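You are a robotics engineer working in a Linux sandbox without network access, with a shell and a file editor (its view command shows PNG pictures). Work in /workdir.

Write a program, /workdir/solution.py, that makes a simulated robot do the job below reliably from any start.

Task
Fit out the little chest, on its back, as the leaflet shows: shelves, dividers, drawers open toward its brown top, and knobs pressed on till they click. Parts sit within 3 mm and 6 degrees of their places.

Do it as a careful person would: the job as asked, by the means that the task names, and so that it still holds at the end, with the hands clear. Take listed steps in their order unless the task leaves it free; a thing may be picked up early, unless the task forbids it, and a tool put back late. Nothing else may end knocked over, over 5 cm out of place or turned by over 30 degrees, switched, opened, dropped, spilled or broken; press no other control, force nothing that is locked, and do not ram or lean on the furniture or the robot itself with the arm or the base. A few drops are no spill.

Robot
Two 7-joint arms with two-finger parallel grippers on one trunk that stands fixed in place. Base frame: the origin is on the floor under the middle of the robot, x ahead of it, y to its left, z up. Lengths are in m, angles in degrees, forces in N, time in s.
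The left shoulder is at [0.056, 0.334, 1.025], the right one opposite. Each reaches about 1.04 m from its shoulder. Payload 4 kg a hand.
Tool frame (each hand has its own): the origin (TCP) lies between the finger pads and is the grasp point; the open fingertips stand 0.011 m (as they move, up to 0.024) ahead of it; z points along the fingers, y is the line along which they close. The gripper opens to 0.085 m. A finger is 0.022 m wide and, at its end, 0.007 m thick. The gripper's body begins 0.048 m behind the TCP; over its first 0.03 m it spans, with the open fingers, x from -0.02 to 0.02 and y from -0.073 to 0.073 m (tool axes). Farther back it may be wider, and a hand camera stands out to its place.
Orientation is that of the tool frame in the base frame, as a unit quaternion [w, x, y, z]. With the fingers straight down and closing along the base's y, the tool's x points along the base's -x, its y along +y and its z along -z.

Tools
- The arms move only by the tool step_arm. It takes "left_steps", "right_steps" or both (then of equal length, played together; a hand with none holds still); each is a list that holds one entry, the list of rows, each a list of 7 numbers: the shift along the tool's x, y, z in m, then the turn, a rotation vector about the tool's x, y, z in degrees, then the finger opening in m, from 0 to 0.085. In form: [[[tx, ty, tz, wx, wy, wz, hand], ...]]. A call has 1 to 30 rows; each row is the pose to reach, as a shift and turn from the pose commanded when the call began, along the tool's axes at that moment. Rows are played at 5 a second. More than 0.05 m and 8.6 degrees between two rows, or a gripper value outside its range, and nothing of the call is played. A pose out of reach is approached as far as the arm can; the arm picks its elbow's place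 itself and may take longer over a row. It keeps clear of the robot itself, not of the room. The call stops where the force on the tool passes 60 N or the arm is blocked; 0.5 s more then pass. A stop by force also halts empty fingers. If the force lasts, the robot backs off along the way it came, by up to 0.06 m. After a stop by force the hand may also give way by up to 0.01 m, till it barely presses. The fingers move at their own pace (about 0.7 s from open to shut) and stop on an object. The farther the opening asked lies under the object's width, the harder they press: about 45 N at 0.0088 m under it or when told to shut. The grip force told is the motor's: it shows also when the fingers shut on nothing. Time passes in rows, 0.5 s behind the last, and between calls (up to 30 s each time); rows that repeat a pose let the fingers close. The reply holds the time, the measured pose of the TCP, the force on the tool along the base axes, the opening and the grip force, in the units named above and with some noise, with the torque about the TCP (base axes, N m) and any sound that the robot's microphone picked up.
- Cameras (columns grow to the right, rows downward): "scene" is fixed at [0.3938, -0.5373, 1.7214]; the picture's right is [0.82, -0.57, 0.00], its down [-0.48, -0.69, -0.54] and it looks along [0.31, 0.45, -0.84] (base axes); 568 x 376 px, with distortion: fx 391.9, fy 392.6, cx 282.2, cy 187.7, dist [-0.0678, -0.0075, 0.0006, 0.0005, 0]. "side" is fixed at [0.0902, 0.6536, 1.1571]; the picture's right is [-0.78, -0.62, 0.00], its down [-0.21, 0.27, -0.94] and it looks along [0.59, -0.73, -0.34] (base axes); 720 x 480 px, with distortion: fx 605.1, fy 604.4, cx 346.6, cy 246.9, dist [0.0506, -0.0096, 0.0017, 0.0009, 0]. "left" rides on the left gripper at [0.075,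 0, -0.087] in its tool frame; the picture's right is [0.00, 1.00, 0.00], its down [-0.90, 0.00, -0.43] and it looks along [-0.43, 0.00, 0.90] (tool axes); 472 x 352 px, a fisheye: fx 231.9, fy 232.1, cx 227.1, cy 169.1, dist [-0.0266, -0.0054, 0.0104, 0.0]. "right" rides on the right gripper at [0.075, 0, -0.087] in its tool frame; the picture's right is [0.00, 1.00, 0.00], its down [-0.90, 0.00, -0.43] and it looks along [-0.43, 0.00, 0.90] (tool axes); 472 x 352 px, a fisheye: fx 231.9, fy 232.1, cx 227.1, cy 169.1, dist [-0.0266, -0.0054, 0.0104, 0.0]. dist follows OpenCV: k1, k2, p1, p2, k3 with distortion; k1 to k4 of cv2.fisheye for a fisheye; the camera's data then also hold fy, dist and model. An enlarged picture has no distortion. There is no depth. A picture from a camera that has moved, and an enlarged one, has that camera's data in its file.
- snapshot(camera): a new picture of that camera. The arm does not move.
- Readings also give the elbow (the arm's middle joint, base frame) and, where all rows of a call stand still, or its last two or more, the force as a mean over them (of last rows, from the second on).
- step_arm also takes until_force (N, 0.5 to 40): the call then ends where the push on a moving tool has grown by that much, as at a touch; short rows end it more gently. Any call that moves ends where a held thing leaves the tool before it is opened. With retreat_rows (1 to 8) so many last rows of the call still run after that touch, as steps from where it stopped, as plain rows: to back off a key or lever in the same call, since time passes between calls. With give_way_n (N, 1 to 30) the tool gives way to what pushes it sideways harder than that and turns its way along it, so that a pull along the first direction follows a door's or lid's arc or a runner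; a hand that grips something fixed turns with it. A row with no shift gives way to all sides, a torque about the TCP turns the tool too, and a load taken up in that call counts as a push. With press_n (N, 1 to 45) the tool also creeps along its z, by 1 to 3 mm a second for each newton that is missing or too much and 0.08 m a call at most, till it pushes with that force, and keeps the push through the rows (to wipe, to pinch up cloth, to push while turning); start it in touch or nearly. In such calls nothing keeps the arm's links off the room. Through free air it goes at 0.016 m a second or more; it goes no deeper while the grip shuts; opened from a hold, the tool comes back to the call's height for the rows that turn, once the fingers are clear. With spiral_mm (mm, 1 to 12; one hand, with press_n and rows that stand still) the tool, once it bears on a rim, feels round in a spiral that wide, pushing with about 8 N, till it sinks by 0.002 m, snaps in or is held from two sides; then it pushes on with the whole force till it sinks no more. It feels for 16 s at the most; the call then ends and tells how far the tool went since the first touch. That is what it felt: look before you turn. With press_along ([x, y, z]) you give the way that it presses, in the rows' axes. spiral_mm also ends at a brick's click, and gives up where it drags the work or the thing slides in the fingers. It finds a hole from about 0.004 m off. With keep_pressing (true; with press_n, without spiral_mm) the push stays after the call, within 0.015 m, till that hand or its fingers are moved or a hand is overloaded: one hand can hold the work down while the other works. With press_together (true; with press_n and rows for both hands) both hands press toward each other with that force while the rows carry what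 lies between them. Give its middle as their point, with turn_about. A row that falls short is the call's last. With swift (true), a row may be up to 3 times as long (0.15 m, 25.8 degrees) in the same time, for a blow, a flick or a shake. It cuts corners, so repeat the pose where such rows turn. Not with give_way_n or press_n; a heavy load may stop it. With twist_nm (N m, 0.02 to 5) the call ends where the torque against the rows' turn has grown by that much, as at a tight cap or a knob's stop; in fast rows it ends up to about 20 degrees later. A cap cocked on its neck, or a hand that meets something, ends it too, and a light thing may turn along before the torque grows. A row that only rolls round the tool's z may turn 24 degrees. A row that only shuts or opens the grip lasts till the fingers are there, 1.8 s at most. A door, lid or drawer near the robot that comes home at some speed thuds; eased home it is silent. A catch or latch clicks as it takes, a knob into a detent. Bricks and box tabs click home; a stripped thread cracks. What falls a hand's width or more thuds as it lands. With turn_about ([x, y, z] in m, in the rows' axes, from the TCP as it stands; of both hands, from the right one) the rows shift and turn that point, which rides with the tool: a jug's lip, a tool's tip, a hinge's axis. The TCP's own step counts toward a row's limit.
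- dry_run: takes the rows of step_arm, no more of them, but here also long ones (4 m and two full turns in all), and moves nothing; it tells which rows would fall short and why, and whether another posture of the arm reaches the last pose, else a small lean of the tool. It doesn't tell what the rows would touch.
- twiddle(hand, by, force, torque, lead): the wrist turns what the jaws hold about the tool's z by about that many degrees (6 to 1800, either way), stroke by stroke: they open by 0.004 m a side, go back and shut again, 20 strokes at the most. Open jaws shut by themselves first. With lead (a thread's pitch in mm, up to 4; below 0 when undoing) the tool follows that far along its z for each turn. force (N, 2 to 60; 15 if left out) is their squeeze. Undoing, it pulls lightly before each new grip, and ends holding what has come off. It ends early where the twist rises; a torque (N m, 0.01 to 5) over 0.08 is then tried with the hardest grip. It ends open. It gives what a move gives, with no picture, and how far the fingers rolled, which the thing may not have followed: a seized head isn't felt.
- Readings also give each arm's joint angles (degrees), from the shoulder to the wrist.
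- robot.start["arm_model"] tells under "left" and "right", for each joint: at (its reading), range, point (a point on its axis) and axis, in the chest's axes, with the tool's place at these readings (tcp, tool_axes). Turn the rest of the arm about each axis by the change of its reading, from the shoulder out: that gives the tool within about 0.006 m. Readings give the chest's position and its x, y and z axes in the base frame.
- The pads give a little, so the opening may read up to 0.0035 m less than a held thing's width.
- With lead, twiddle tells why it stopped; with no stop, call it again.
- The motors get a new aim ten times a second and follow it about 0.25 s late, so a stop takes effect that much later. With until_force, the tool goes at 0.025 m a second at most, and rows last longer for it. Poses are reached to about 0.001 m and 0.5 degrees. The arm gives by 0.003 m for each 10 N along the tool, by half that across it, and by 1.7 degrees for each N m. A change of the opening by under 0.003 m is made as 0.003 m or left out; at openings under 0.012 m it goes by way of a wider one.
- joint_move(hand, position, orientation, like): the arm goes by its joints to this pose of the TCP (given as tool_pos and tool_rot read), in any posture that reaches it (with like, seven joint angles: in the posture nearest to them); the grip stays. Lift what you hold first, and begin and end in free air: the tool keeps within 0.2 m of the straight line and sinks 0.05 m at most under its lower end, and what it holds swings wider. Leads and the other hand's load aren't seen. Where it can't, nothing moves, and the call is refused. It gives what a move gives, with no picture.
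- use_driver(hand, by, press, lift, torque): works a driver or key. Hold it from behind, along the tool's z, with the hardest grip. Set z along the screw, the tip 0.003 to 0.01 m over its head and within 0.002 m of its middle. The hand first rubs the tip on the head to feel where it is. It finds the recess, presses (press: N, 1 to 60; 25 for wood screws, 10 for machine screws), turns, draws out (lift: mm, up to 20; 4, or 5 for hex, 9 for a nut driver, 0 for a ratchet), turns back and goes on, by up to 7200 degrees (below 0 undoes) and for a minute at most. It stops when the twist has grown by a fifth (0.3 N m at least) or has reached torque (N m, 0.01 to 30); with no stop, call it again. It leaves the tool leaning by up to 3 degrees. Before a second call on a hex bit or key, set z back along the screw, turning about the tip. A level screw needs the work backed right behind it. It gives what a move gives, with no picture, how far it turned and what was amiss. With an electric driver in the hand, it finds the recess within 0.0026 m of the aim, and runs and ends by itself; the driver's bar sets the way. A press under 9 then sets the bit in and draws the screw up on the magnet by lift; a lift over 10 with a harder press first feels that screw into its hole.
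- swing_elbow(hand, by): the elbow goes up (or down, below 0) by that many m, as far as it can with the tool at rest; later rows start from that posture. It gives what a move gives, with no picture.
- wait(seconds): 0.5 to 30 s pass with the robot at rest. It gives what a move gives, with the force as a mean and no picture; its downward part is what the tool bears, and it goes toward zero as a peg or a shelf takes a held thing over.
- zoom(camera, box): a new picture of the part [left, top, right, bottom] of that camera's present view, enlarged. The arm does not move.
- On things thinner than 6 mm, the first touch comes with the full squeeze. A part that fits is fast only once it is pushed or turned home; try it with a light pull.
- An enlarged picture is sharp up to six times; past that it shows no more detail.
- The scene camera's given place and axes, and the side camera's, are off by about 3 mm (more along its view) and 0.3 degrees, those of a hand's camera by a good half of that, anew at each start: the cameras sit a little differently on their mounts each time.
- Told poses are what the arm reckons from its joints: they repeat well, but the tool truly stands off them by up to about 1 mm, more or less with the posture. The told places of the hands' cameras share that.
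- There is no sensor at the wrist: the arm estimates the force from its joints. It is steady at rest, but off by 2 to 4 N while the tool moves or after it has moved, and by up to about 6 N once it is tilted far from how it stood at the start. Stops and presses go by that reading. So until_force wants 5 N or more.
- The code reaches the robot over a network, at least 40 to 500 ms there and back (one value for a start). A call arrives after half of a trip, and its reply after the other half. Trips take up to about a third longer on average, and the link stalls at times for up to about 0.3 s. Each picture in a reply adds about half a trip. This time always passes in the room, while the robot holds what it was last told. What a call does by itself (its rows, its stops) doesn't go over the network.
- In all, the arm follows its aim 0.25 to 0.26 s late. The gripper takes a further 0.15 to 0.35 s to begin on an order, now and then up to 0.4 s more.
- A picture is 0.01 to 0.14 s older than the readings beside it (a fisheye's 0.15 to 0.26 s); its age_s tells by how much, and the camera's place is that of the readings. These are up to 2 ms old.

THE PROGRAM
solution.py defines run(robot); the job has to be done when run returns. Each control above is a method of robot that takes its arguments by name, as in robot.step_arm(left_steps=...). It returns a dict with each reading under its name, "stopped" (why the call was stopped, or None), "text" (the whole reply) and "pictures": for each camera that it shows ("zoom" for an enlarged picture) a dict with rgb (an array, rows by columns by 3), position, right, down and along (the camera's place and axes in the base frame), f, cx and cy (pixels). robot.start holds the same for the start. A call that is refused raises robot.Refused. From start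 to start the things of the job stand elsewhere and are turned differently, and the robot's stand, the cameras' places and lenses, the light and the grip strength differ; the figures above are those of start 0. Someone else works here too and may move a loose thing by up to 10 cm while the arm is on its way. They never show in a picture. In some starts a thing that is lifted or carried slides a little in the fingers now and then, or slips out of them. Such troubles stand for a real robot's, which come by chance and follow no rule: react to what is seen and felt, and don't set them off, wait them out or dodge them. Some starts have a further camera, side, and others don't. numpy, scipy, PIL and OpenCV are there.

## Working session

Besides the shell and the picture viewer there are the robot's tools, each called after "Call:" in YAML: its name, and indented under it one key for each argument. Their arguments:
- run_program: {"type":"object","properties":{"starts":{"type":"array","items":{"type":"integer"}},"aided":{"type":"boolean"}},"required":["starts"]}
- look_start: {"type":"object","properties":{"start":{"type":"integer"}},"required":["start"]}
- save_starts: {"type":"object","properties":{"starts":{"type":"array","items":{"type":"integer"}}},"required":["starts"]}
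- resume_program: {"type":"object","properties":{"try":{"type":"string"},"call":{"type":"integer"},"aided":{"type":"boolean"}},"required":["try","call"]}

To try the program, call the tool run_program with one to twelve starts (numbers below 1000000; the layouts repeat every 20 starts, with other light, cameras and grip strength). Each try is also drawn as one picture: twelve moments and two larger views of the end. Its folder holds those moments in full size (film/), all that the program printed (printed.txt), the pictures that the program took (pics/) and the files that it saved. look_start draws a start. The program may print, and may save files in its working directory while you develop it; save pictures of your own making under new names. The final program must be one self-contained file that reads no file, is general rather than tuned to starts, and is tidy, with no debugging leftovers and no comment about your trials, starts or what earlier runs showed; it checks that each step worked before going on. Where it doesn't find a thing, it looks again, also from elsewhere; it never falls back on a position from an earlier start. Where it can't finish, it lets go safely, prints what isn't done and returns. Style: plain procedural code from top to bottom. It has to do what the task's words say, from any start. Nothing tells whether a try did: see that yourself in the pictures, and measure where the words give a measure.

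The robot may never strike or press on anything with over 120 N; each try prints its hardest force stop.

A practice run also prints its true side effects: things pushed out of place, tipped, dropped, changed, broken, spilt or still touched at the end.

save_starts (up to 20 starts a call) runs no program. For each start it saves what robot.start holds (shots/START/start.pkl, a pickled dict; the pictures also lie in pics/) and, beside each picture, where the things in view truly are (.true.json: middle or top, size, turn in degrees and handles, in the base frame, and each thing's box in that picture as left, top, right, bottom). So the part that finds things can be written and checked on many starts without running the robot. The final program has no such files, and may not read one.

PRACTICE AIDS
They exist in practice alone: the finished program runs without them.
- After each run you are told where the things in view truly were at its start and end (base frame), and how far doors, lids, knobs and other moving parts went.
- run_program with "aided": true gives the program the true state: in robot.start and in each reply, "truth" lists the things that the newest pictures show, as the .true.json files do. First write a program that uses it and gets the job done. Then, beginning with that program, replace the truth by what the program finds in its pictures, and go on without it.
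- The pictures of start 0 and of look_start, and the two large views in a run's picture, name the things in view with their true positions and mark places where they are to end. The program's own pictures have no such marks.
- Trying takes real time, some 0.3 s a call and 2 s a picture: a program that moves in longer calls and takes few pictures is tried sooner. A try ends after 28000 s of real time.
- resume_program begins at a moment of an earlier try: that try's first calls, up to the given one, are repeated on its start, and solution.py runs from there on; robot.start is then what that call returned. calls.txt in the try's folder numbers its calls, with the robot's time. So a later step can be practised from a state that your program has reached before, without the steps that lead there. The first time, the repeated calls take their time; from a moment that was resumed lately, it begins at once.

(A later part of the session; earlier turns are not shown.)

Call:
run_program:
  starts: [4200,4201,4202,4203,4204,4205,4206,4207,4208,4209]

```text
start 4200: the program ran to its end; ended at 918 s after 572 calls; force stops 0; side effects: none; picture: runs/019_start4200/film.png
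truly, at the start (base frame, m): chest shelf middle [0.765, 0.245, 0.794], turned -90.0 degrees; chest shelf middle [0.815, 0.245, 0.794], turned -90.0 degrees; chest divider middle [0.69, 0.235, 0.797], turned -90.0 degrees; chest divider middle [0.69, 0.19, 0.797], turned -90.0 degrees; chest divider middle [0.69, 0.145, 0.797], turned -90.0 degrees; red little drawer middle [0.723, -0.48, 0.794], turned 156.0 degrees; yellow little drawer middle [0.572, 0.156, 0.803], turned -87.0 degrees; blue little drawer middle [0.715, -0.17, 0.803], turned 0.0 degrees; green little drawer middle [0.689, -0.301, 0.803], turned -5.0 degrees; pink little drawer middle [0.62, -0.185, 0.803], turned -90.0 degrees; purple little drawer middle [0.934, -0.196, 0.794], turned -116.0 degrees; drawer knob middle [0.578, -0.333, 0.778], turned -101.0 degrees; drawer knob middle [0.563, -0.267, 0.778], turned -178.0 degrees; drawer knob middle [0.733, 0.299, 0.778], turned 171.0 degrees; drawer knob middle [0.675, 0.367, 0.778], turned 45.0 degrees; drawer knob middle [0.629, 0.342, 0.778], turned 25.0 degrees
truly, at the end (base frame, m): chest shelf middle [0.656, 0.0, 0.806], turned -90.0 degrees; chest shelf middle [0.705, 0.0, 0.806], turned -90.0 degrees; chest divider middle [0.729, -0.028, 0.803], turned -90.0 degrees; chest divider middle [0.729, 0.028, 0.803], turned -90.0 degrees; chest divider middle [0.68, 0.0, 0.803], turned -90.0 degrees; red little drawer middle [0.73, 0.056, 0.815], turned -90.0 degrees; yellow little drawer middle [0.729, 0.0, 0.815], turned -90.0 degrees; blue little drawer middle [0.73, -0.056, 0.815], turned -90.0 degrees; green little drawer middle [0.681, 0.042, 0.815], turned -90.0 degrees; pink little drawer middle [0.681, -0.041, 0.815], turned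 -90.0 degrees; purple little drawer middle [0.632, 0.0, 0.815], turned -90.0 degrees; drawer knob middle [0.632, 0.0, 0.851], turned 2.0 degrees; drawer knob middle [0.73, -0.056, 0.851], turned -123.0 degrees; drawer knob middle [0.681, -0.041, 0.851], turned -157.0 degrees; drawer knob middle [0.729, 0.0, 0.851], turned 19.0 degrees; drawer knob middle [0.73, 0.056, 0.851], turned -3.0 degrees
The chest is fitted out.

start 4201: the program ran to its end; ended at 899 s after 532 calls; force stops 0; side effects: none; picture: runs/019_start4201/film.png
truly, at the start (base frame, m): chest shelf middle [0.765, 0.195, 0.794], turned -90.0 degrees; chest shelf middle [0.815, 0.195, 0.794], turned -90.0 degrees; chest divider middle [0.69, 0.185, 0.797], turned -90.0 degrees; chest divider middle [0.69, 0.14, 0.797], turned -90.0 degrees; chest divider middle [0.69, 0.095, 0.797], turned -90.0 degrees; red little drawer middle [0.745, -0.329, 0.803], turned -78.0 degrees; yellow little drawer middle [0.656, 0.346, 0.803], turned 35.0 degrees; blue little drawer middle [0.715, -0.22, 0.803], turned 0.0 degrees; green little drawer middle [0.686, -0.423, 0.803], turned -145.0 degrees; pink little drawer middle [0.62, -0.235, 0.803], turned -90.0 degrees; purple little drawer middle [0.873, -0.268, 0.801], turned 50.0 degrees; drawer knob middle [0.768, -0.424, 0.778], turned 163.0 degrees; drawer knob middle [0.595, -0.366, 0.778], turned -155.0 degrees; drawer knob middle [0.731, 0.343, 0.778], turned -173.0 degrees; drawer knob middle [0.55, 0.196, 0.778], turned -23.0 degrees; drawer knob middle [0.675, 0.228, 0.778], turned -94.0 degrees
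truly, at the end (base frame, m): chest shelf middle [0.656, -0.049, 0.806], turned -90.0 degrees; chest shelf middle [0.705, -0.05, 0.806], turned -90.0 degrees; chest divider middle [0.729, -0.078, 0.803], turned -90.0 degrees; chest divider middle [0.729, -0.022, 0.803], turned -90.0 degrees; chest divider middle [0.68, -0.05, 0.803], turned -90.0 degrees; red little drawer middle [0.729, 0.006, 0.815], turned -90.0 degrees; yellow little drawer middle [0.729, -0.049, 0.815], turned -90.0 degrees; blue little drawer middle [0.729, -0.105, 0.815], turned -90.0 degrees; green little drawer middle [0.681, -0.008, 0.815], turned -90.0 degrees; pink little drawer middle [0.681, -0.091, 0.815], turned -90.0 degrees; purple little drawer middle [0.632, -0.051, 0.815], turned -90.0 degrees; drawer knob middle [0.681, -0.091, 0.851], turned 115.0 degrees; drawer knob middle [0.632, -0.051, 0.851], turned -51.0 degrees; drawer knob middle [0.729, -0.049, 0.851], turned -172.0 degrees; drawer knob middle [0.729, -0.105, 0.851], turned -125.0 degrees; drawer knob middle [0.729, 0.006, 0.851], turned -6.0 degrees
The chest is fitted out.

start 4202: the program ran to its end; ended at 1032 s after 536 calls; force stops 0; side effects: none; picture: runs/019_start4202/film.png
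truly, at the start (base frame, m): chest shelf middle [0.715, 0.295, 0.794], turned -90.0 degrees; chest shelf middle [0.765, 0.295, 0.794], turned -90.0 degrees; chest divider middle [0.64, 0.285, 0.797], turned -90.0 degrees; chest divider middle [0.64, 0.24, 0.797], turned -90.0 degrees; chest divider middle [0.64, 0.195, 0.797], turned -90.0 degrees; red little drawer middle [0.665, -0.21, 0.803], turned 90.0 degrees; yellow little drawer middle [0.59, 0.393, 0.803], turned -49.0 degrees; blue little drawer middle [0.665, -0.12, 0.803], turned 0.0 degrees; green little drawer middle [0.645, -0.316, 0.803], turned 140.0 degrees; pink little drawer middle [0.509, -0.209, 0.803], turned -129.0 degrees; purple little drawer middle [0.828, -0.199, 0.799], turned -82.0 degrees; drawer knob middle [0.731, -0.308, 0.778], turned -12.0 degrees; drawer knob middle [0.598, -0.215, 0.778], turned -56.0 degrees; drawer knob middle [0.486, 0.282, 0.778], turned -146.0 degrees; drawer knob middle [0.501, 0.23, 0.778], turned -19.0 degrees; drawer knob middle [0.48, 0.324, 0.778], turned -44.0 degrees
truly, at the end (base frame, m): chest shelf middle [0.606, 0.05, 0.806], turned -90.0 degrees; chest shelf middle [0.655, 0.05, 0.806], turned -90.0 degrees; chest divider middle [0.68, 0.022, 0.803], turned -90.0 degrees; chest divider middle [0.68, 0.078, 0.803], turned -90.0 degrees; chest divider middle [0.63, 0.05, 0.803], turned -90.0 degrees; red little drawer middle [0.68, 0.105, 0.815], turned -90.0 degrees; yellow little drawer middle [0.68, 0.05, 0.815], turned -90.0 degrees; blue little drawer middle [0.679, -0.006, 0.815], turned -90.0 degrees; green little drawer middle [0.631, 0.092, 0.815], turned -90.0 degrees; pink little drawer middle [0.631, 0.009, 0.815], turned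 -90.0 degrees; purple little drawer middle [0.582, 0.05, 0.815], turned -90.0 degrees; drawer knob middle [0.631, 0.009, 0.851], turned 91.0 degrees; drawer knob middle [0.582, 0.05, 0.851], turned 37.0 degrees; drawer knob middle [0.631, 0.092, 0.851], turned -51.0 degrees; drawer knob middle [0.68, 0.105, 0.851], turned 54.0 degrees; drawer knob middle [0.68, 0.05, 0.851], turned 176.0 degrees
The chest is fitted out.

start 4203: the program ran to its end; ended at 821 s after 515 calls; force stops 0; side effects: none; picture: runs/019_start4203/film.png
truly, at the start (base frame, m): chest shelf middle [0.665, 0.195, 0.794], turned -90.0 degrees; chest shelf middle [0.715, 0.195, 0.794], turned -90.0 degrees; chest divider middle [0.59, 0.185, 0.797], turned -90.0 degrees; chest divider middle [0.59, 0.14, 0.797], turned -90.0 degrees; chest divider middle [0.59, 0.095, 0.797], turned -90.0 degrees; red little drawer middle [0.463, -0.432, 0.803], turned 100.0 degrees; yellow little drawer middle [0.441, 0.179, 0.803], turned -84.0 degrees; blue little drawer middle [0.615, -0.22, 0.803], turned 0.0 degrees; green little drawer middle [0.646, -0.465, 0.803], turned 12.0 degrees; pink little drawer middle [0.52, -0.235, 0.803], turned -90.0 degrees; purple little drawer middle [0.72, -0.306, 0.803], turned -116.0 degrees; drawer knob middle [0.553, -0.329, 0.778], turned -15.0 degrees; drawer knob middle [0.466, -0.331, 0.778], turned -113.0 degrees; drawer knob middle [0.463, 0.105, 0.778], turned 3.0 degrees; drawer knob middle [0.629, 0.248, 0.778], turned 64.0 degrees; drawer knob middle [0.622, 0.291, 0.778], turned -13.0 degrees
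truly, at the end (base frame, m): chest shelf middle [0.556, -0.05, 0.806], turned -90.0 degrees; chest shelf middle [0.605, -0.051, 0.806], turned -90.0 degrees; chest divider middle [0.63, -0.078, 0.803], turned -90.0 degrees; chest divider middle [0.63, -0.022, 0.803], turned -90.0 degrees; chest divider middle [0.58, -0.05, 0.803], turned -90.0 degrees; red little drawer middle [0.629, 0.007, 0.815], turned -90.0 degrees; yellow little drawer middle [0.63, -0.049, 0.815], turned -90.0 degrees; blue little drawer middle [0.629, -0.106, 0.815], turned -90.0 degrees; green little drawer middle [0.581, -0.007, 0.815], turned -90.0 degrees; pink little drawer middle [0.581, -0.091, 0.815], turned -90.0 degrees; purple little drawer middle [0.532, -0.049, 0.815], turned -90.0 degrees; drawer knob middle [0.629, 0.007, 0.851], turned -60.0 degrees; drawer knob middle [0.532, -0.049, 0.851], turned -11.0 degrees; drawer knob middle [0.581, -0.007, 0.851], turned -81.0 degrees; drawer knob middle [0.63, -0.049, 0.851], turned -75.0 degrees; drawer knob middle [0.629, -0.106, 0.851], turned -10.0 degrees
The chest is fitted out.

start 4204: the program ran to its end; ended at 917 s after 500 calls; force stops 0; side effects: none; picture: runs/019_start4204/film.png
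truly, at the start (base frame, m): chest shelf middle [0.765, 0.245, 0.794], turned -90.0 degrees; chest shelf middle [0.815, 0.245, 0.794], turned -90.0 degrees; chest divider middle [0.69, 0.235, 0.797], turned -90.0 degrees; chest divider middle [0.69, 0.19, 0.797], turned -90.0 degrees; chest divider middle [0.69, 0.145, 0.797], turned -90.0 degrees; red little drawer middle [0.711, -0.462, 0.794], turned -103.0 degrees; yellow little drawer middle [0.748, 0.373, 0.803], turned -148.0 degrees; blue little drawer middle [0.715, -0.17, 0.803], turned 0.0 degrees; green little drawer middle [0.793, -0.292, 0.803], turned -46.0 degrees; pink little drawer middle [0.62, -0.185, 0.803], turned -90.0 degrees; purple little drawer middle [0.866, -0.146, 0.802], turned 180.0 degrees; drawer knob middle [0.75, -0.377, 0.778], turned -30.0 degrees; drawer knob middle [0.619, -0.391, 0.778], turned 151.0 degrees; drawer knob middle [0.682, 0.373, 0.778], turned -165.0 degrees; drawer knob middle [0.63, 0.296, 0.778], turned -167.0 degrees; drawer knob middle [0.529, 0.272, 0.778], turned 12.0 degrees
truly, at the end (base frame, m): chest shelf middle [0.656, 0.0, 0.806], turned -90.0 degrees; chest shelf middle [0.704, 0.0, 0.806], turned -90.0 degrees; chest divider middle [0.729, -0.028, 0.803], turned -90.0 degrees; chest divider middle [0.729, 0.028, 0.803], turned -90.0 degrees; chest divider middle [0.68, 0.0, 0.803], turned -90.0 degrees; red little drawer middle [0.729, 0.056, 0.815], turned -90.0 degrees; yellow little drawer middle [0.729, 0.0, 0.815], turned -90.0 degrees; blue little drawer middle [0.729, -0.056, 0.815], turned -90.0 degrees; green little drawer middle [0.68, 0.041, 0.815], turned -90.0 degrees; pink little drawer middle [0.68, -0.042, 0.815], turned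 -90.0 degrees; purple little drawer middle [0.632, -0.001, 0.815], turned -90.0 degrees; drawer knob middle [0.68, -0.042, 0.851], turned -76.0 degrees; drawer knob middle [0.632, -0.001, 0.851], turned -105.0 degrees; drawer knob middle [0.729, -0.056, 0.851], turned 138.0 degrees; drawer knob middle [0.729, 0.056, 0.851], turned -75.0 degrees; drawer knob middle [0.68, 0.041, 0.851], turned 87.0 degrees
The chest is fitted out.

start 4205: the program ran to its end; ended at 1114 s after 613 calls; force stops 0; side effects: none; picture: runs/019_start4205/film.png
truly, at the start (base frame, m): chest shelf middle [0.715, 0.295, 0.794], turned -90.0 degrees; chest shelf middle [0.765, 0.295, 0.794], turned -90.0 degrees; chest divider middle [0.64, 0.285, 0.797], turned -90.0 degrees; chest divider middle [0.64, 0.24, 0.797], turned -90.0 degrees; chest divider middle [0.64, 0.195, 0.797], turned -90.0 degrees; red little drawer middle [0.695, -0.212, 0.803], turned 12.0 degrees; yellow little drawer middle [0.521, 0.446, 0.803], turned -173.0 degrees; blue little drawer middle [0.489, -0.335, 0.803], turned 0.0 degrees; green little drawer middle [0.586, -0.438, 0.781], turned 5.0 degrees; pink little drawer middle [0.57, -0.135, 0.803], turned -90.0 degrees; purple little drawer middle [0.762, 0.049, 0.803], turned -89.0 degrees; drawer knob middle [0.517, -0.258, 0.778], turned 48.0 degrees; drawer knob middle [0.666, -0.326, 0.778], turned 177.0 degrees; drawer knob middle [0.726, 0.177, 0.778], turned 69.0 degrees; drawer knob middle [0.648, 0.321, 0.778], turned -140.0 degrees; drawer knob middle [0.59, 0.192, 0.778], turned 60.0 degrees
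truly, at the end (base frame, m): chest shelf middle [0.606, 0.05, 0.806], turned -90.0 degrees; chest shelf middle [0.655, 0.05, 0.806], turned -90.0 degrees; chest divider middle [0.679, 0.022, 0.803], turned -90.0 degrees; chest divider middle [0.679, 0.078, 0.803], turned -90.0 degrees; chest divider middle [0.63, 0.05, 0.803], turned -90.0 degrees; red little drawer middle [0.679, 0.106, 0.815], turned -90.0 degrees; yellow little drawer middle [0.68, 0.051, 0.815], turned -90.0 degrees; blue little drawer middle [0.679, -0.005, 0.815], turned -90.0 degrees; green little drawer middle [0.631, 0.092, 0.815], turned -90.0 degrees; pink little drawer middle [0.631, 0.009, 0.815], turned -90.0 degrees; purple little drawer middle [0.582, 0.051, 0.815], turned -90.0 degrees; drawer knob middle [0.582, 0.051, 0.851], turned 137.0 degrees; drawer knob middle [0.631, 0.009, 0.851], turned -81.0 degrees; drawer knob middle [0.68, 0.051, 0.851], turned 120.0 degrees; drawer knob middle [0.679, -0.005, 0.851], turned -21.0 degrees; drawer knob middle [0.679, 0.106, 0.851], turned 167.0 degrees
The chest is fitted out.

start 4206: the program ran to its end; ended at 790 s after 512 calls; force stops 0; side effects: none; picture: runs/019_start4206/film.png
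truly, at the start (base frame, m): chest shelf middle [0.665, 0.245, 0.794], turned -90.0 degrees; chest shelf middle [0.715, 0.245, 0.794], turned -90.0 degrees; chest divider middle [0.59, 0.235, 0.797], turned -90.0 degrees; chest divider middle [0.59, 0.19, 0.797], turned -90.0 degrees; chest divider middle [0.59, 0.145, 0.797], turned -90.0 degrees; red little drawer middle [0.582, -0.285, 0.803], turned -32.0 degrees; yellow little drawer middle [0.642, 0.384, 0.803], turned 31.0 degrees; blue little drawer middle [0.615, -0.17, 0.803], turned 0.0 degrees; green little drawer middle [0.705, -0.37, 0.803], turned -67.0 degrees; pink little drawer middle [0.52, -0.185, 0.803], turned -90.0 degrees; purple little drawer middle [0.735, -0.193, 0.803], turned -100.0 degrees; drawer knob middle [0.443, -0.293, 0.778], turned -106.0 degrees; drawer knob middle [0.665, -0.293, 0.778], turned -63.0 degrees; drawer knob middle [0.489, 0.249, 0.778], turned 112.0 degrees; drawer knob middle [0.584, 0.399, 0.778], turned -48.0 degrees; drawer knob middle [0.561, 0.293, 0.778], turned -96.0 degrees
truly, at the end (base frame, m): chest shelf middle [0.556, 0.0, 0.806], turned -90.0 degrees; chest shelf middle [0.605, 0.0, 0.806], turned -90.0 degrees; chest divider middle [0.629, -0.028, 0.803], turned -90.0 degrees; chest divider middle [0.58, 0.0, 0.803], turned -90.0 degrees; chest divider middle [0.629, 0.028, 0.803], turned -90.0 degrees; red little drawer middle [0.629, 0.056, 0.815], turned -90.0 degrees; yellow little drawer middle [0.63, 0.001, 0.815], turned -90.0 degrees; blue little drawer middle [0.629, -0.056, 0.815], turned -90.0 degrees; green little drawer middle [0.58, 0.043, 0.815], turned -90.0 degrees; pink little drawer middle [0.581, -0.043, 0.815],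 turned -90.0 degrees; purple little drawer middle [0.532, -0.001, 0.815], turned -90.0 degrees; drawer knob middle [0.532, -0.001, 0.851], turned -18.0 degrees; drawer knob middle [0.58, 0.043, 0.851], turned 54.0 degrees; drawer knob middle [0.63, 0.001, 0.851], turned 168.0 degrees; drawer knob middle [0.629, -0.056, 0.851], turned -17.0 degrees; drawer knob middle [0.629, 0.056, 0.851], turned -42.0 degrees
The chest is fitted out.

start 4207: the program ran to its end; ended at 1156 s after 580 calls; force stops 0; side effects: none; picture: runs/019_start4207/film.png
truly, at the start (base frame, m): chest shelf middle [0.765, 0.345, 0.794], turned -90.0 degrees; chest shelf middle [0.815, 0.345, 0.794], turned -90.0 degrees; chest divider middle [0.69, 0.335, 0.797], turned -90.0 degrees; chest divider middle [0.69, 0.29, 0.797], turned -90.0 degrees; chest divider middle [0.69, 0.245, 0.797], turned -90.0 degrees; red little drawer middle [0.541, -0.209, 0.803], turned 32.0 degrees; yellow little drawer middle [0.615, 0.469, 0.803], turned 91.0 degrees; blue little drawer middle [0.715, -0.07, 0.803], turned 0.0 degrees; green little drawer middle [0.697, -0.328, 0.802], turned -49.0 degrees; pink little drawer middle [0.62, -0.085, 0.803], turned -90.0 degrees; purple little drawer middle [0.915, -0.055, 0.799], turned -175.0 degrees; drawer knob middle [0.602, -0.205, 0.778], turned 147.0 degrees; drawer knob middle [0.616, -0.311, 0.778], turned 124.0 degrees; drawer knob middle [0.809, 0.226, 0.778], turned -32.0 degrees; drawer knob middle [0.56, 0.46, 0.778], turned 28.0 degrees; drawer knob middle [0.576, 0.335, 0.778], turned 8.0 degrees
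truly, at the end (base frame, m): chest shelf middle [0.656, 0.1, 0.806], turned 90.0 degrees; chest shelf middle [0.705, 0.099, 0.806], turned 90.0 degrees; chest divider middle [0.73, 0.072, 0.803], turned -90.0 degrees; chest divider middle [0.729, 0.128, 0.803], turned -90.0 degrees; chest divider middle [0.68, 0.1, 0.803], turned -90.0 degrees; red little drawer middle [0.73, 0.156, 0.815], turned -90.0 degrees; yellow little drawer middle [0.73, 0.101, 0.815], turned -90.0 degrees; blue little drawer middle [0.73, 0.044, 0.815], turned -90.0 degrees; green little drawer middle [0.681, 0.142, 0.815], turned -90.0 degrees; pink little drawer middle [0.681, 0.058, 0.815], turned -90.0 degrees; purple little drawer middle [0.632, 0.099, 0.815], turned -90.0 degrees; drawer knob middle [0.681, 0.058, 0.851], turned -75.0 degrees; drawer knob middle [0.632, 0.099, 0.851], turned -168.0 degrees; drawer knob middle [0.73, 0.044, 0.851], turned -48.0 degrees; drawer knob middle [0.73, 0.101, 0.851], turned 117.0 degrees; drawer knob middle [0.73, 0.156, 0.851], turned 7.0 degrees
The chest is fitted out.

start 4208: the program ran to its end; ended at 1279 s after 605 calls; force stops 0; side effects: none; picture: runs/019_start4208/film.png
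truly, at the start (base frame, m): chest shelf middle [0.715, 0.345, 0.794], turned -90.0 degrees; chest shelf middle [0.765, 0.345, 0.794], turned -90.0 degrees; chest divider middle [0.64, 0.335, 0.797], turned -90.0 degrees; chest divider middle [0.64, 0.29, 0.797], turned -90.0 degrees; chest divider middle [0.64, 0.245, 0.797], turned -90.0 degrees; red little drawer middle [0.691, -0.242, 0.803], turned 118.0 degrees; yellow little drawer middle [0.641, 0.465, 0.803], turned -94.0 degrees; blue little drawer middle [0.665, -0.07, 0.803], turned 0.0 degrees; green little drawer middle [0.604, -0.356, 0.794], turned 8.0 degrees; pink little drawer middle [0.57, -0.085, 0.803], turned -90.0 degrees; purple little drawer middle [0.826, -0.141, 0.801], turned 169.0 degrees; drawer knob middle [0.575, -0.277, 0.778], turned -150.0 degrees; drawer knob middle [0.611, -0.191, 0.778], turned -3.0 degrees; drawer knob middle [0.601, 0.374, 0.778], turned 17.0 degrees; drawer knob middle [0.505, 0.3, 0.778], turned 55.0 degrees; drawer knob middle [0.592, 0.266, 0.778], turned -65.0 degrees
truly, at the end (base frame, m): chest shelf middle [0.607, 0.101, 0.806], turned 90.0 degrees; chest shelf middle [0.655, 0.1, 0.806], turned 90.0 degrees; chest divider middle [0.68, 0.072, 0.803], turned -90.0 degrees; chest divider middle [0.631, 0.1, 0.803], turned -90.0 degrees; chest divider middle [0.68, 0.128, 0.803], turned -90.0 degrees; red little drawer middle [0.68, 0.155, 0.815], turned -90.0 degrees; yellow little drawer middle [0.68, 0.1, 0.815], turned -90.0 degrees; blue little drawer middle [0.68, 0.045, 0.815], turned -90.0 degrees; green little drawer middle [0.631, 0.143, 0.815], turned -90.0 degrees; pink little drawer middle [0.631, 0.059, 0.815], turned -90.0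 degrees; purple little drawer middle [0.582, 0.1, 0.815], turned -90.0 degrees; drawer knob middle [0.68, 0.045, 0.851], turned -152.0 degrees; drawer knob middle [0.631, 0.059, 0.851], turned -161.0 degrees; drawer knob middle [0.582, 0.1, 0.851], turned -69.0 degrees; drawer knob middle [0.68, 0.155, 0.851], turned 116.0 degrees; drawer knob middle [0.68, 0.1, 0.851], turned -20.0 degrees
The chest is fitted out.

start 4209: the program ran to its end; ended at 862 s after 516 calls; force stops 0; side effects: none; picture: runs/019_start4209/film.png
truly, at the start (base frame, m): chest shelf middle [0.765, 0.195, 0.794], turned -90.0 degrees; chest shelf middle [0.815, 0.195, 0.794], turned -90.0 degrees; chest divider middle [0.69, 0.185, 0.797], turned -90.0 degrees; chest divider middle [0.69, 0.14, 0.797], turned -90.0 degrees; chest divider middle [0.69, 0.095, 0.797], turned -90.0 degrees; red little drawer middle [0.566, -0.452, 0.803], turned 58.0 degrees; yellow little drawer middle [0.544, 0.178, 0.803], turned -170.0 degrees; blue little drawer middle [0.715, -0.22, 0.803], turned 0.0 degrees; green little drawer middle [0.555, -0.342, 0.803], turned 79.0 degrees; pink little drawer middle [0.62, -0.235, 0.803], turned -90.0 degrees; purple little drawer middle [0.862, -0.318, 0.802], turned 139.0 degrees; drawer knob middle [0.729, -0.356, 0.778], turned 37.0 degrees; drawer knob middle [0.669, -0.382, 0.778], turned -64.0 degrees; drawer knob middle [0.729, 0.307, 0.778], turned 81.0 degrees; drawer knob middle [0.65, 0.337, 0.778], turned -123.0 degrees; drawer knob middle [0.711, 0.247, 0.778], turned 77.0 degrees
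truly, at the end (base frame, m): chest shelf middle [0.656, -0.051, 0.806], turned -90.0 degrees; chest shelf middle [0.705, -0.051, 0.806], turned -90.0 degrees; chest divider middle [0.729, -0.078, 0.803], turned -90.0 degrees; chest divider middle [0.729, -0.022, 0.803], turned -90.0 degrees; chest divider middle [0.68, -0.05, 0.803], turned -90.0 degrees; red little drawer middle [0.729, 0.006, 0.815], turned -90.0 degrees; yellow little drawer middle [0.729, -0.05, 0.815], turned -90.0 degrees; blue little drawer middle [0.73, -0.107, 0.815], turned -90.0 degrees; green little drawer middle [0.68, -0.008, 0.815], turned -90.0 degrees; pink little drawer middle [0.681, -0.092, 0.815], turned -89.0 degrees; purple little drawer middle [0.632, -0.049, 0.815], turned -90.0 degrees; drawer knob middle [0.681, -0.092, 0.851], turned -26.0 degrees; drawer knob middle [0.632, -0.049, 0.851], turned 41.0 degrees; drawer knob middle [0.73, -0.107, 0.851], turned 126.0 degrees; drawer knob middle [0.729, -0.05, 0.851], turned -79.0 degrees; drawer knob middle [0.729, 0.006, 0.851], turned 75.0 degrees
The chest is fitted out.
```

```bash
cd /workdir && ls runs | tail -14 && wc -l solution.py && md5sum solution.py
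```

```text
018_start132
018_start134
018_start135
018_start137
019_start4200
019_start4201
019_start4202
019_start4203
019_start4204
019_start4205
019_start4206
019_start4207
019_start4208
019_start4209
2145 solution.py
72a3162573be15244c62f285dfe16e20  solution.py
```

View /workdir/runs/019_start4205/film.png

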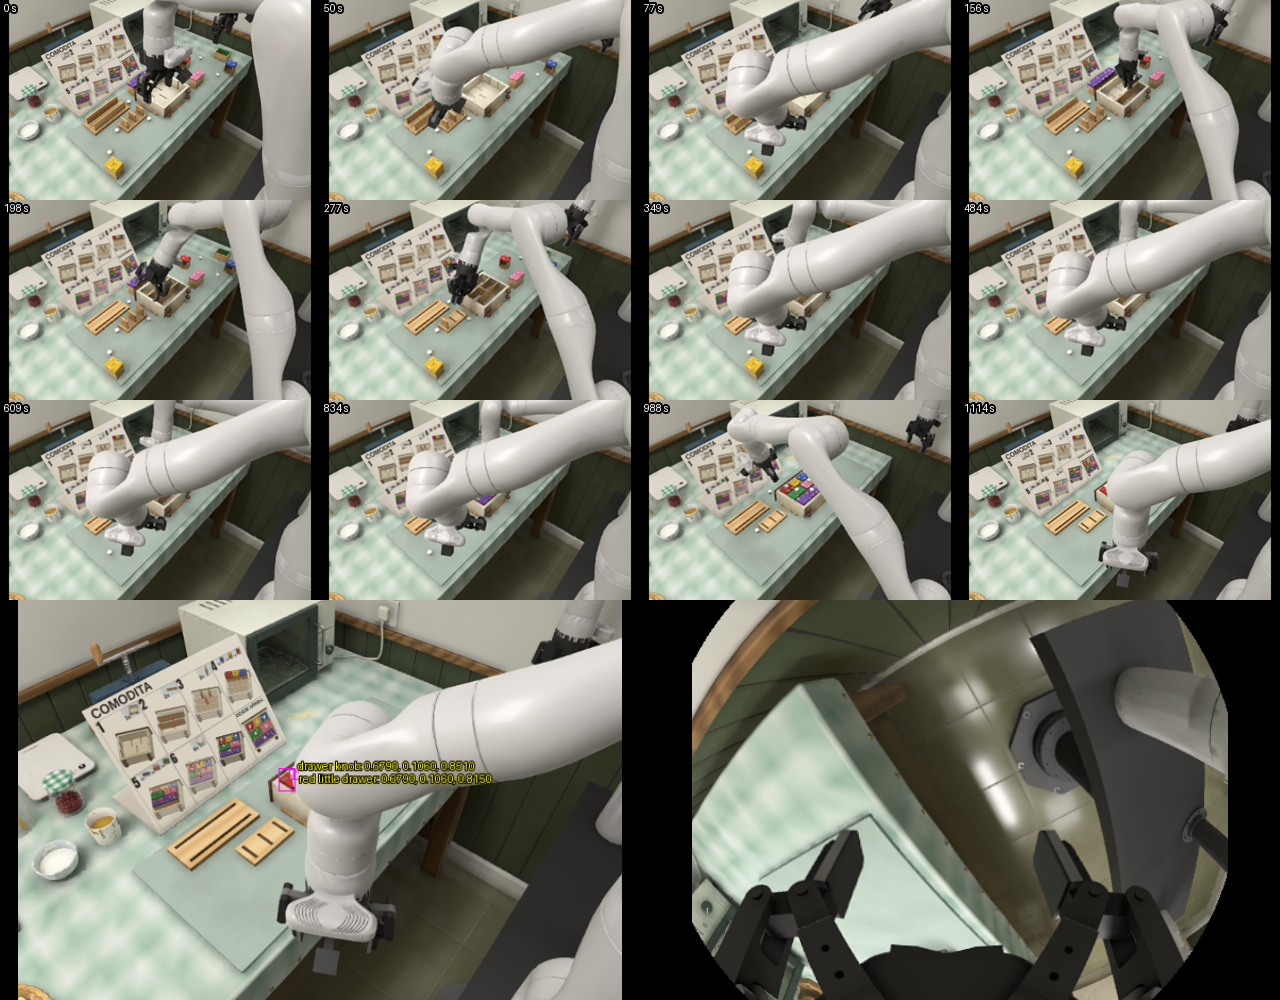

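```bash
cd /workdir && for s in 4200 4205 4207 4208; do echo == $s; ls runs/019_start$s; ls runs/019_start$s/pics | grep png | tail -6; tail -8 runs/019_start$s/calls.txt | cut -c1-200; cat runs/019_start$s/printed.txt | tail -5; done
```

```text
== 4200
calls.txt
film
film.png
pics
printed.txt
solution.py
594_zoom.png
598_zoom.png
606_zoom.png
607_zoom.png
612_zoom.png
613_zoom.png
565 907.6 s step_arm
566 907.7 s zoom
567 907.9 s zoom
568 910.4 s joint_move
569 911.1 s step_arm
570 912.7 s step_arm
571 917.2 s joint_move
572 917.9 s step_arm
The chest is fitted out.
== 4205
calls.txt
film
film.png
pics
printed.txt
solution.py
637_zoom.png
641_zoom.png
651_zoom.png
652_zoom.png
658_zoom.png
659_zoom.png
606 1102.7 s step_arm
607 1102.9 s zoom
608 1103.3 s zoom
609 1105.2 s step_arm
610 1110.0 s joint_move
611 1110.9 s step_arm
612 1113.4 s joint_move
613 1114.3 s step_arm
The chest is fitted out.
== 4207
calls.txt
film
film.png
pics
printed.txt
solution.py
603_zoom.png
607_zoom.png
619_zoom.png
620_zoom.png
625_zoom.png
626_zoom.png
573 1143.7 s step_arm
574 1144.0 s zoom
575 1144.5 s zoom
576 1146.6 s step_arm
577 1150.8 s joint_move
578 1151.8 s step_arm
579 1154.5 s joint_move
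580 1155.5 s step_arm
The chest is fitted out.
== 4208
calls.txt
film
film.png
pics
printed.txt
solution.py
632_zoom.png
637_zoom.png
645_zoom.png
646_zoom.png
651_zoom.png
652_zoom.png
598 1260.3 s step_arm
599 1260.8 s zoom
600 1261.5 s zoom
601 1264.5 s joint_move
602 1265.7 s step_arm
603 1267.6 s step_arm
604 1277.4 s joint_move
605 1278.6 s step_arm
The chest is fitted out.
```

```bash
cd /workdir && cat > endmont.py <<'EOF'
import sys, glob, os
from PIL import Image, ImageDraw
batch = sys.argv[1]
ds = sorted(glob.glob(f'runs/{batch}_start*'))
W,H=400,300
im = Image.new('RGB',(W*4,H*((len(ds)+3)//4)))
for i,d in enumerate(ds):
    ps = sorted(glob.glob(d+'/pics/*_zoom.png'), key=lambda p:int(os.path.basename(p).split('_')[0]))
    p = Image.open(ps[-2]).convert('RGB'); p.thumbnail((W,H))
    im.paste(p,((i%4)*W,(i//4)*H))
    ImageDraw.Draw(im).text(((i%4)*W+3,(i//4)*H+3), os.path.basename(d), fill=(255,255,0))
im.save(f'end_{batch}.png')
EOF
python3 endmont.py 019
```

```text
(no output)
```

View /workdir/end_019.png

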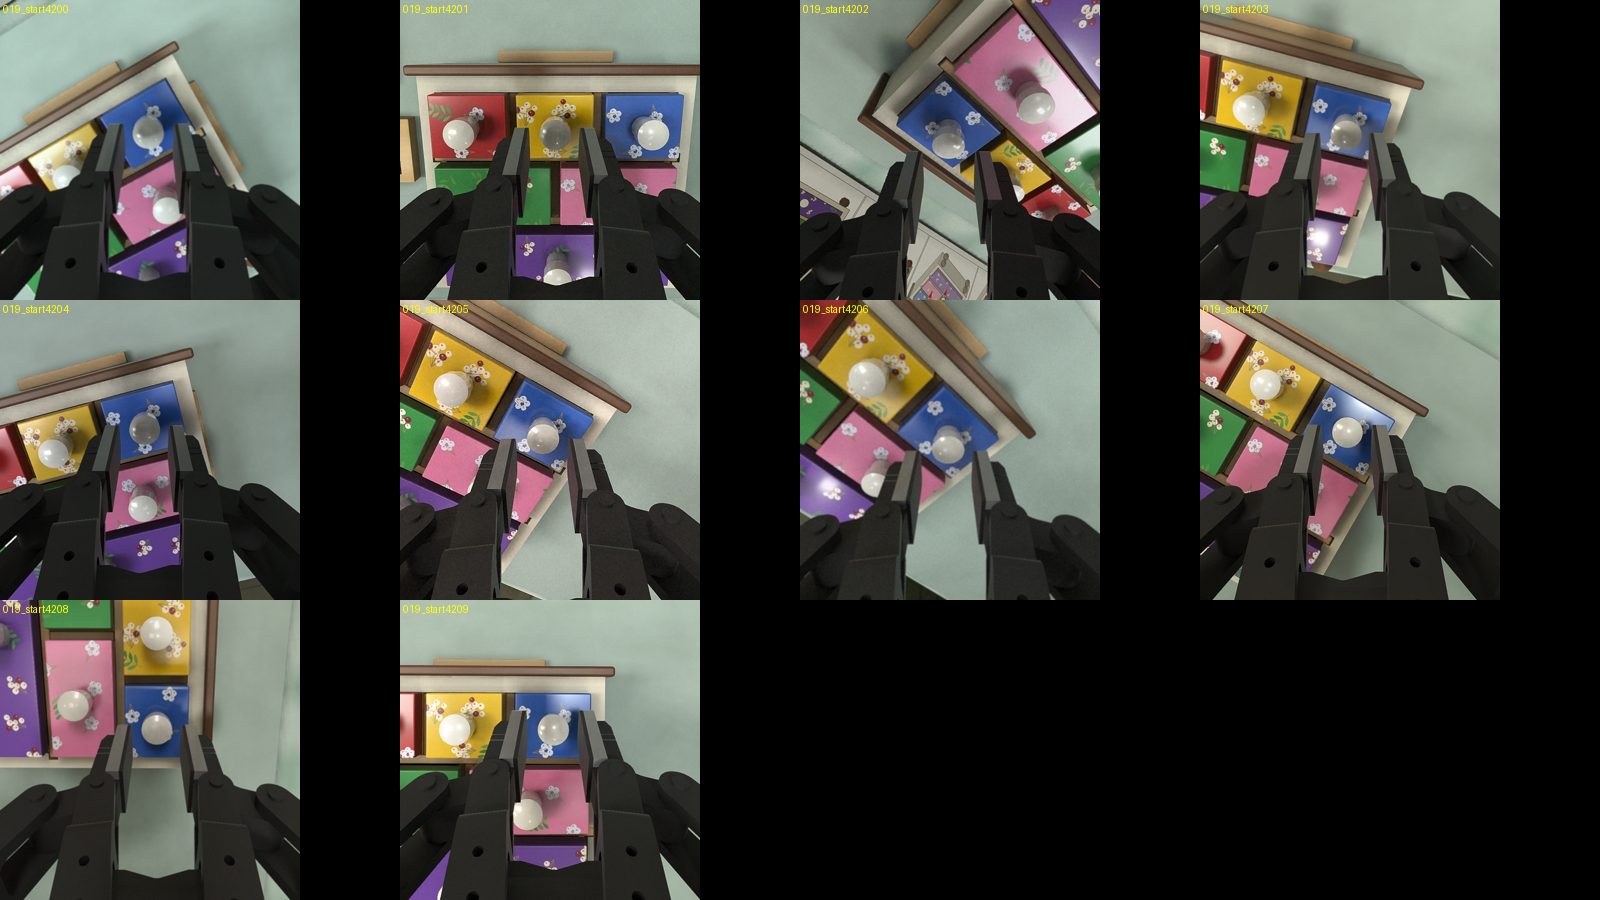

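```bash
cd /workdir && sed -i 's/ps\[-2\]/ps[-1]/' endmont.py && python3 endmont.py 019
```

```text
(no output)
```

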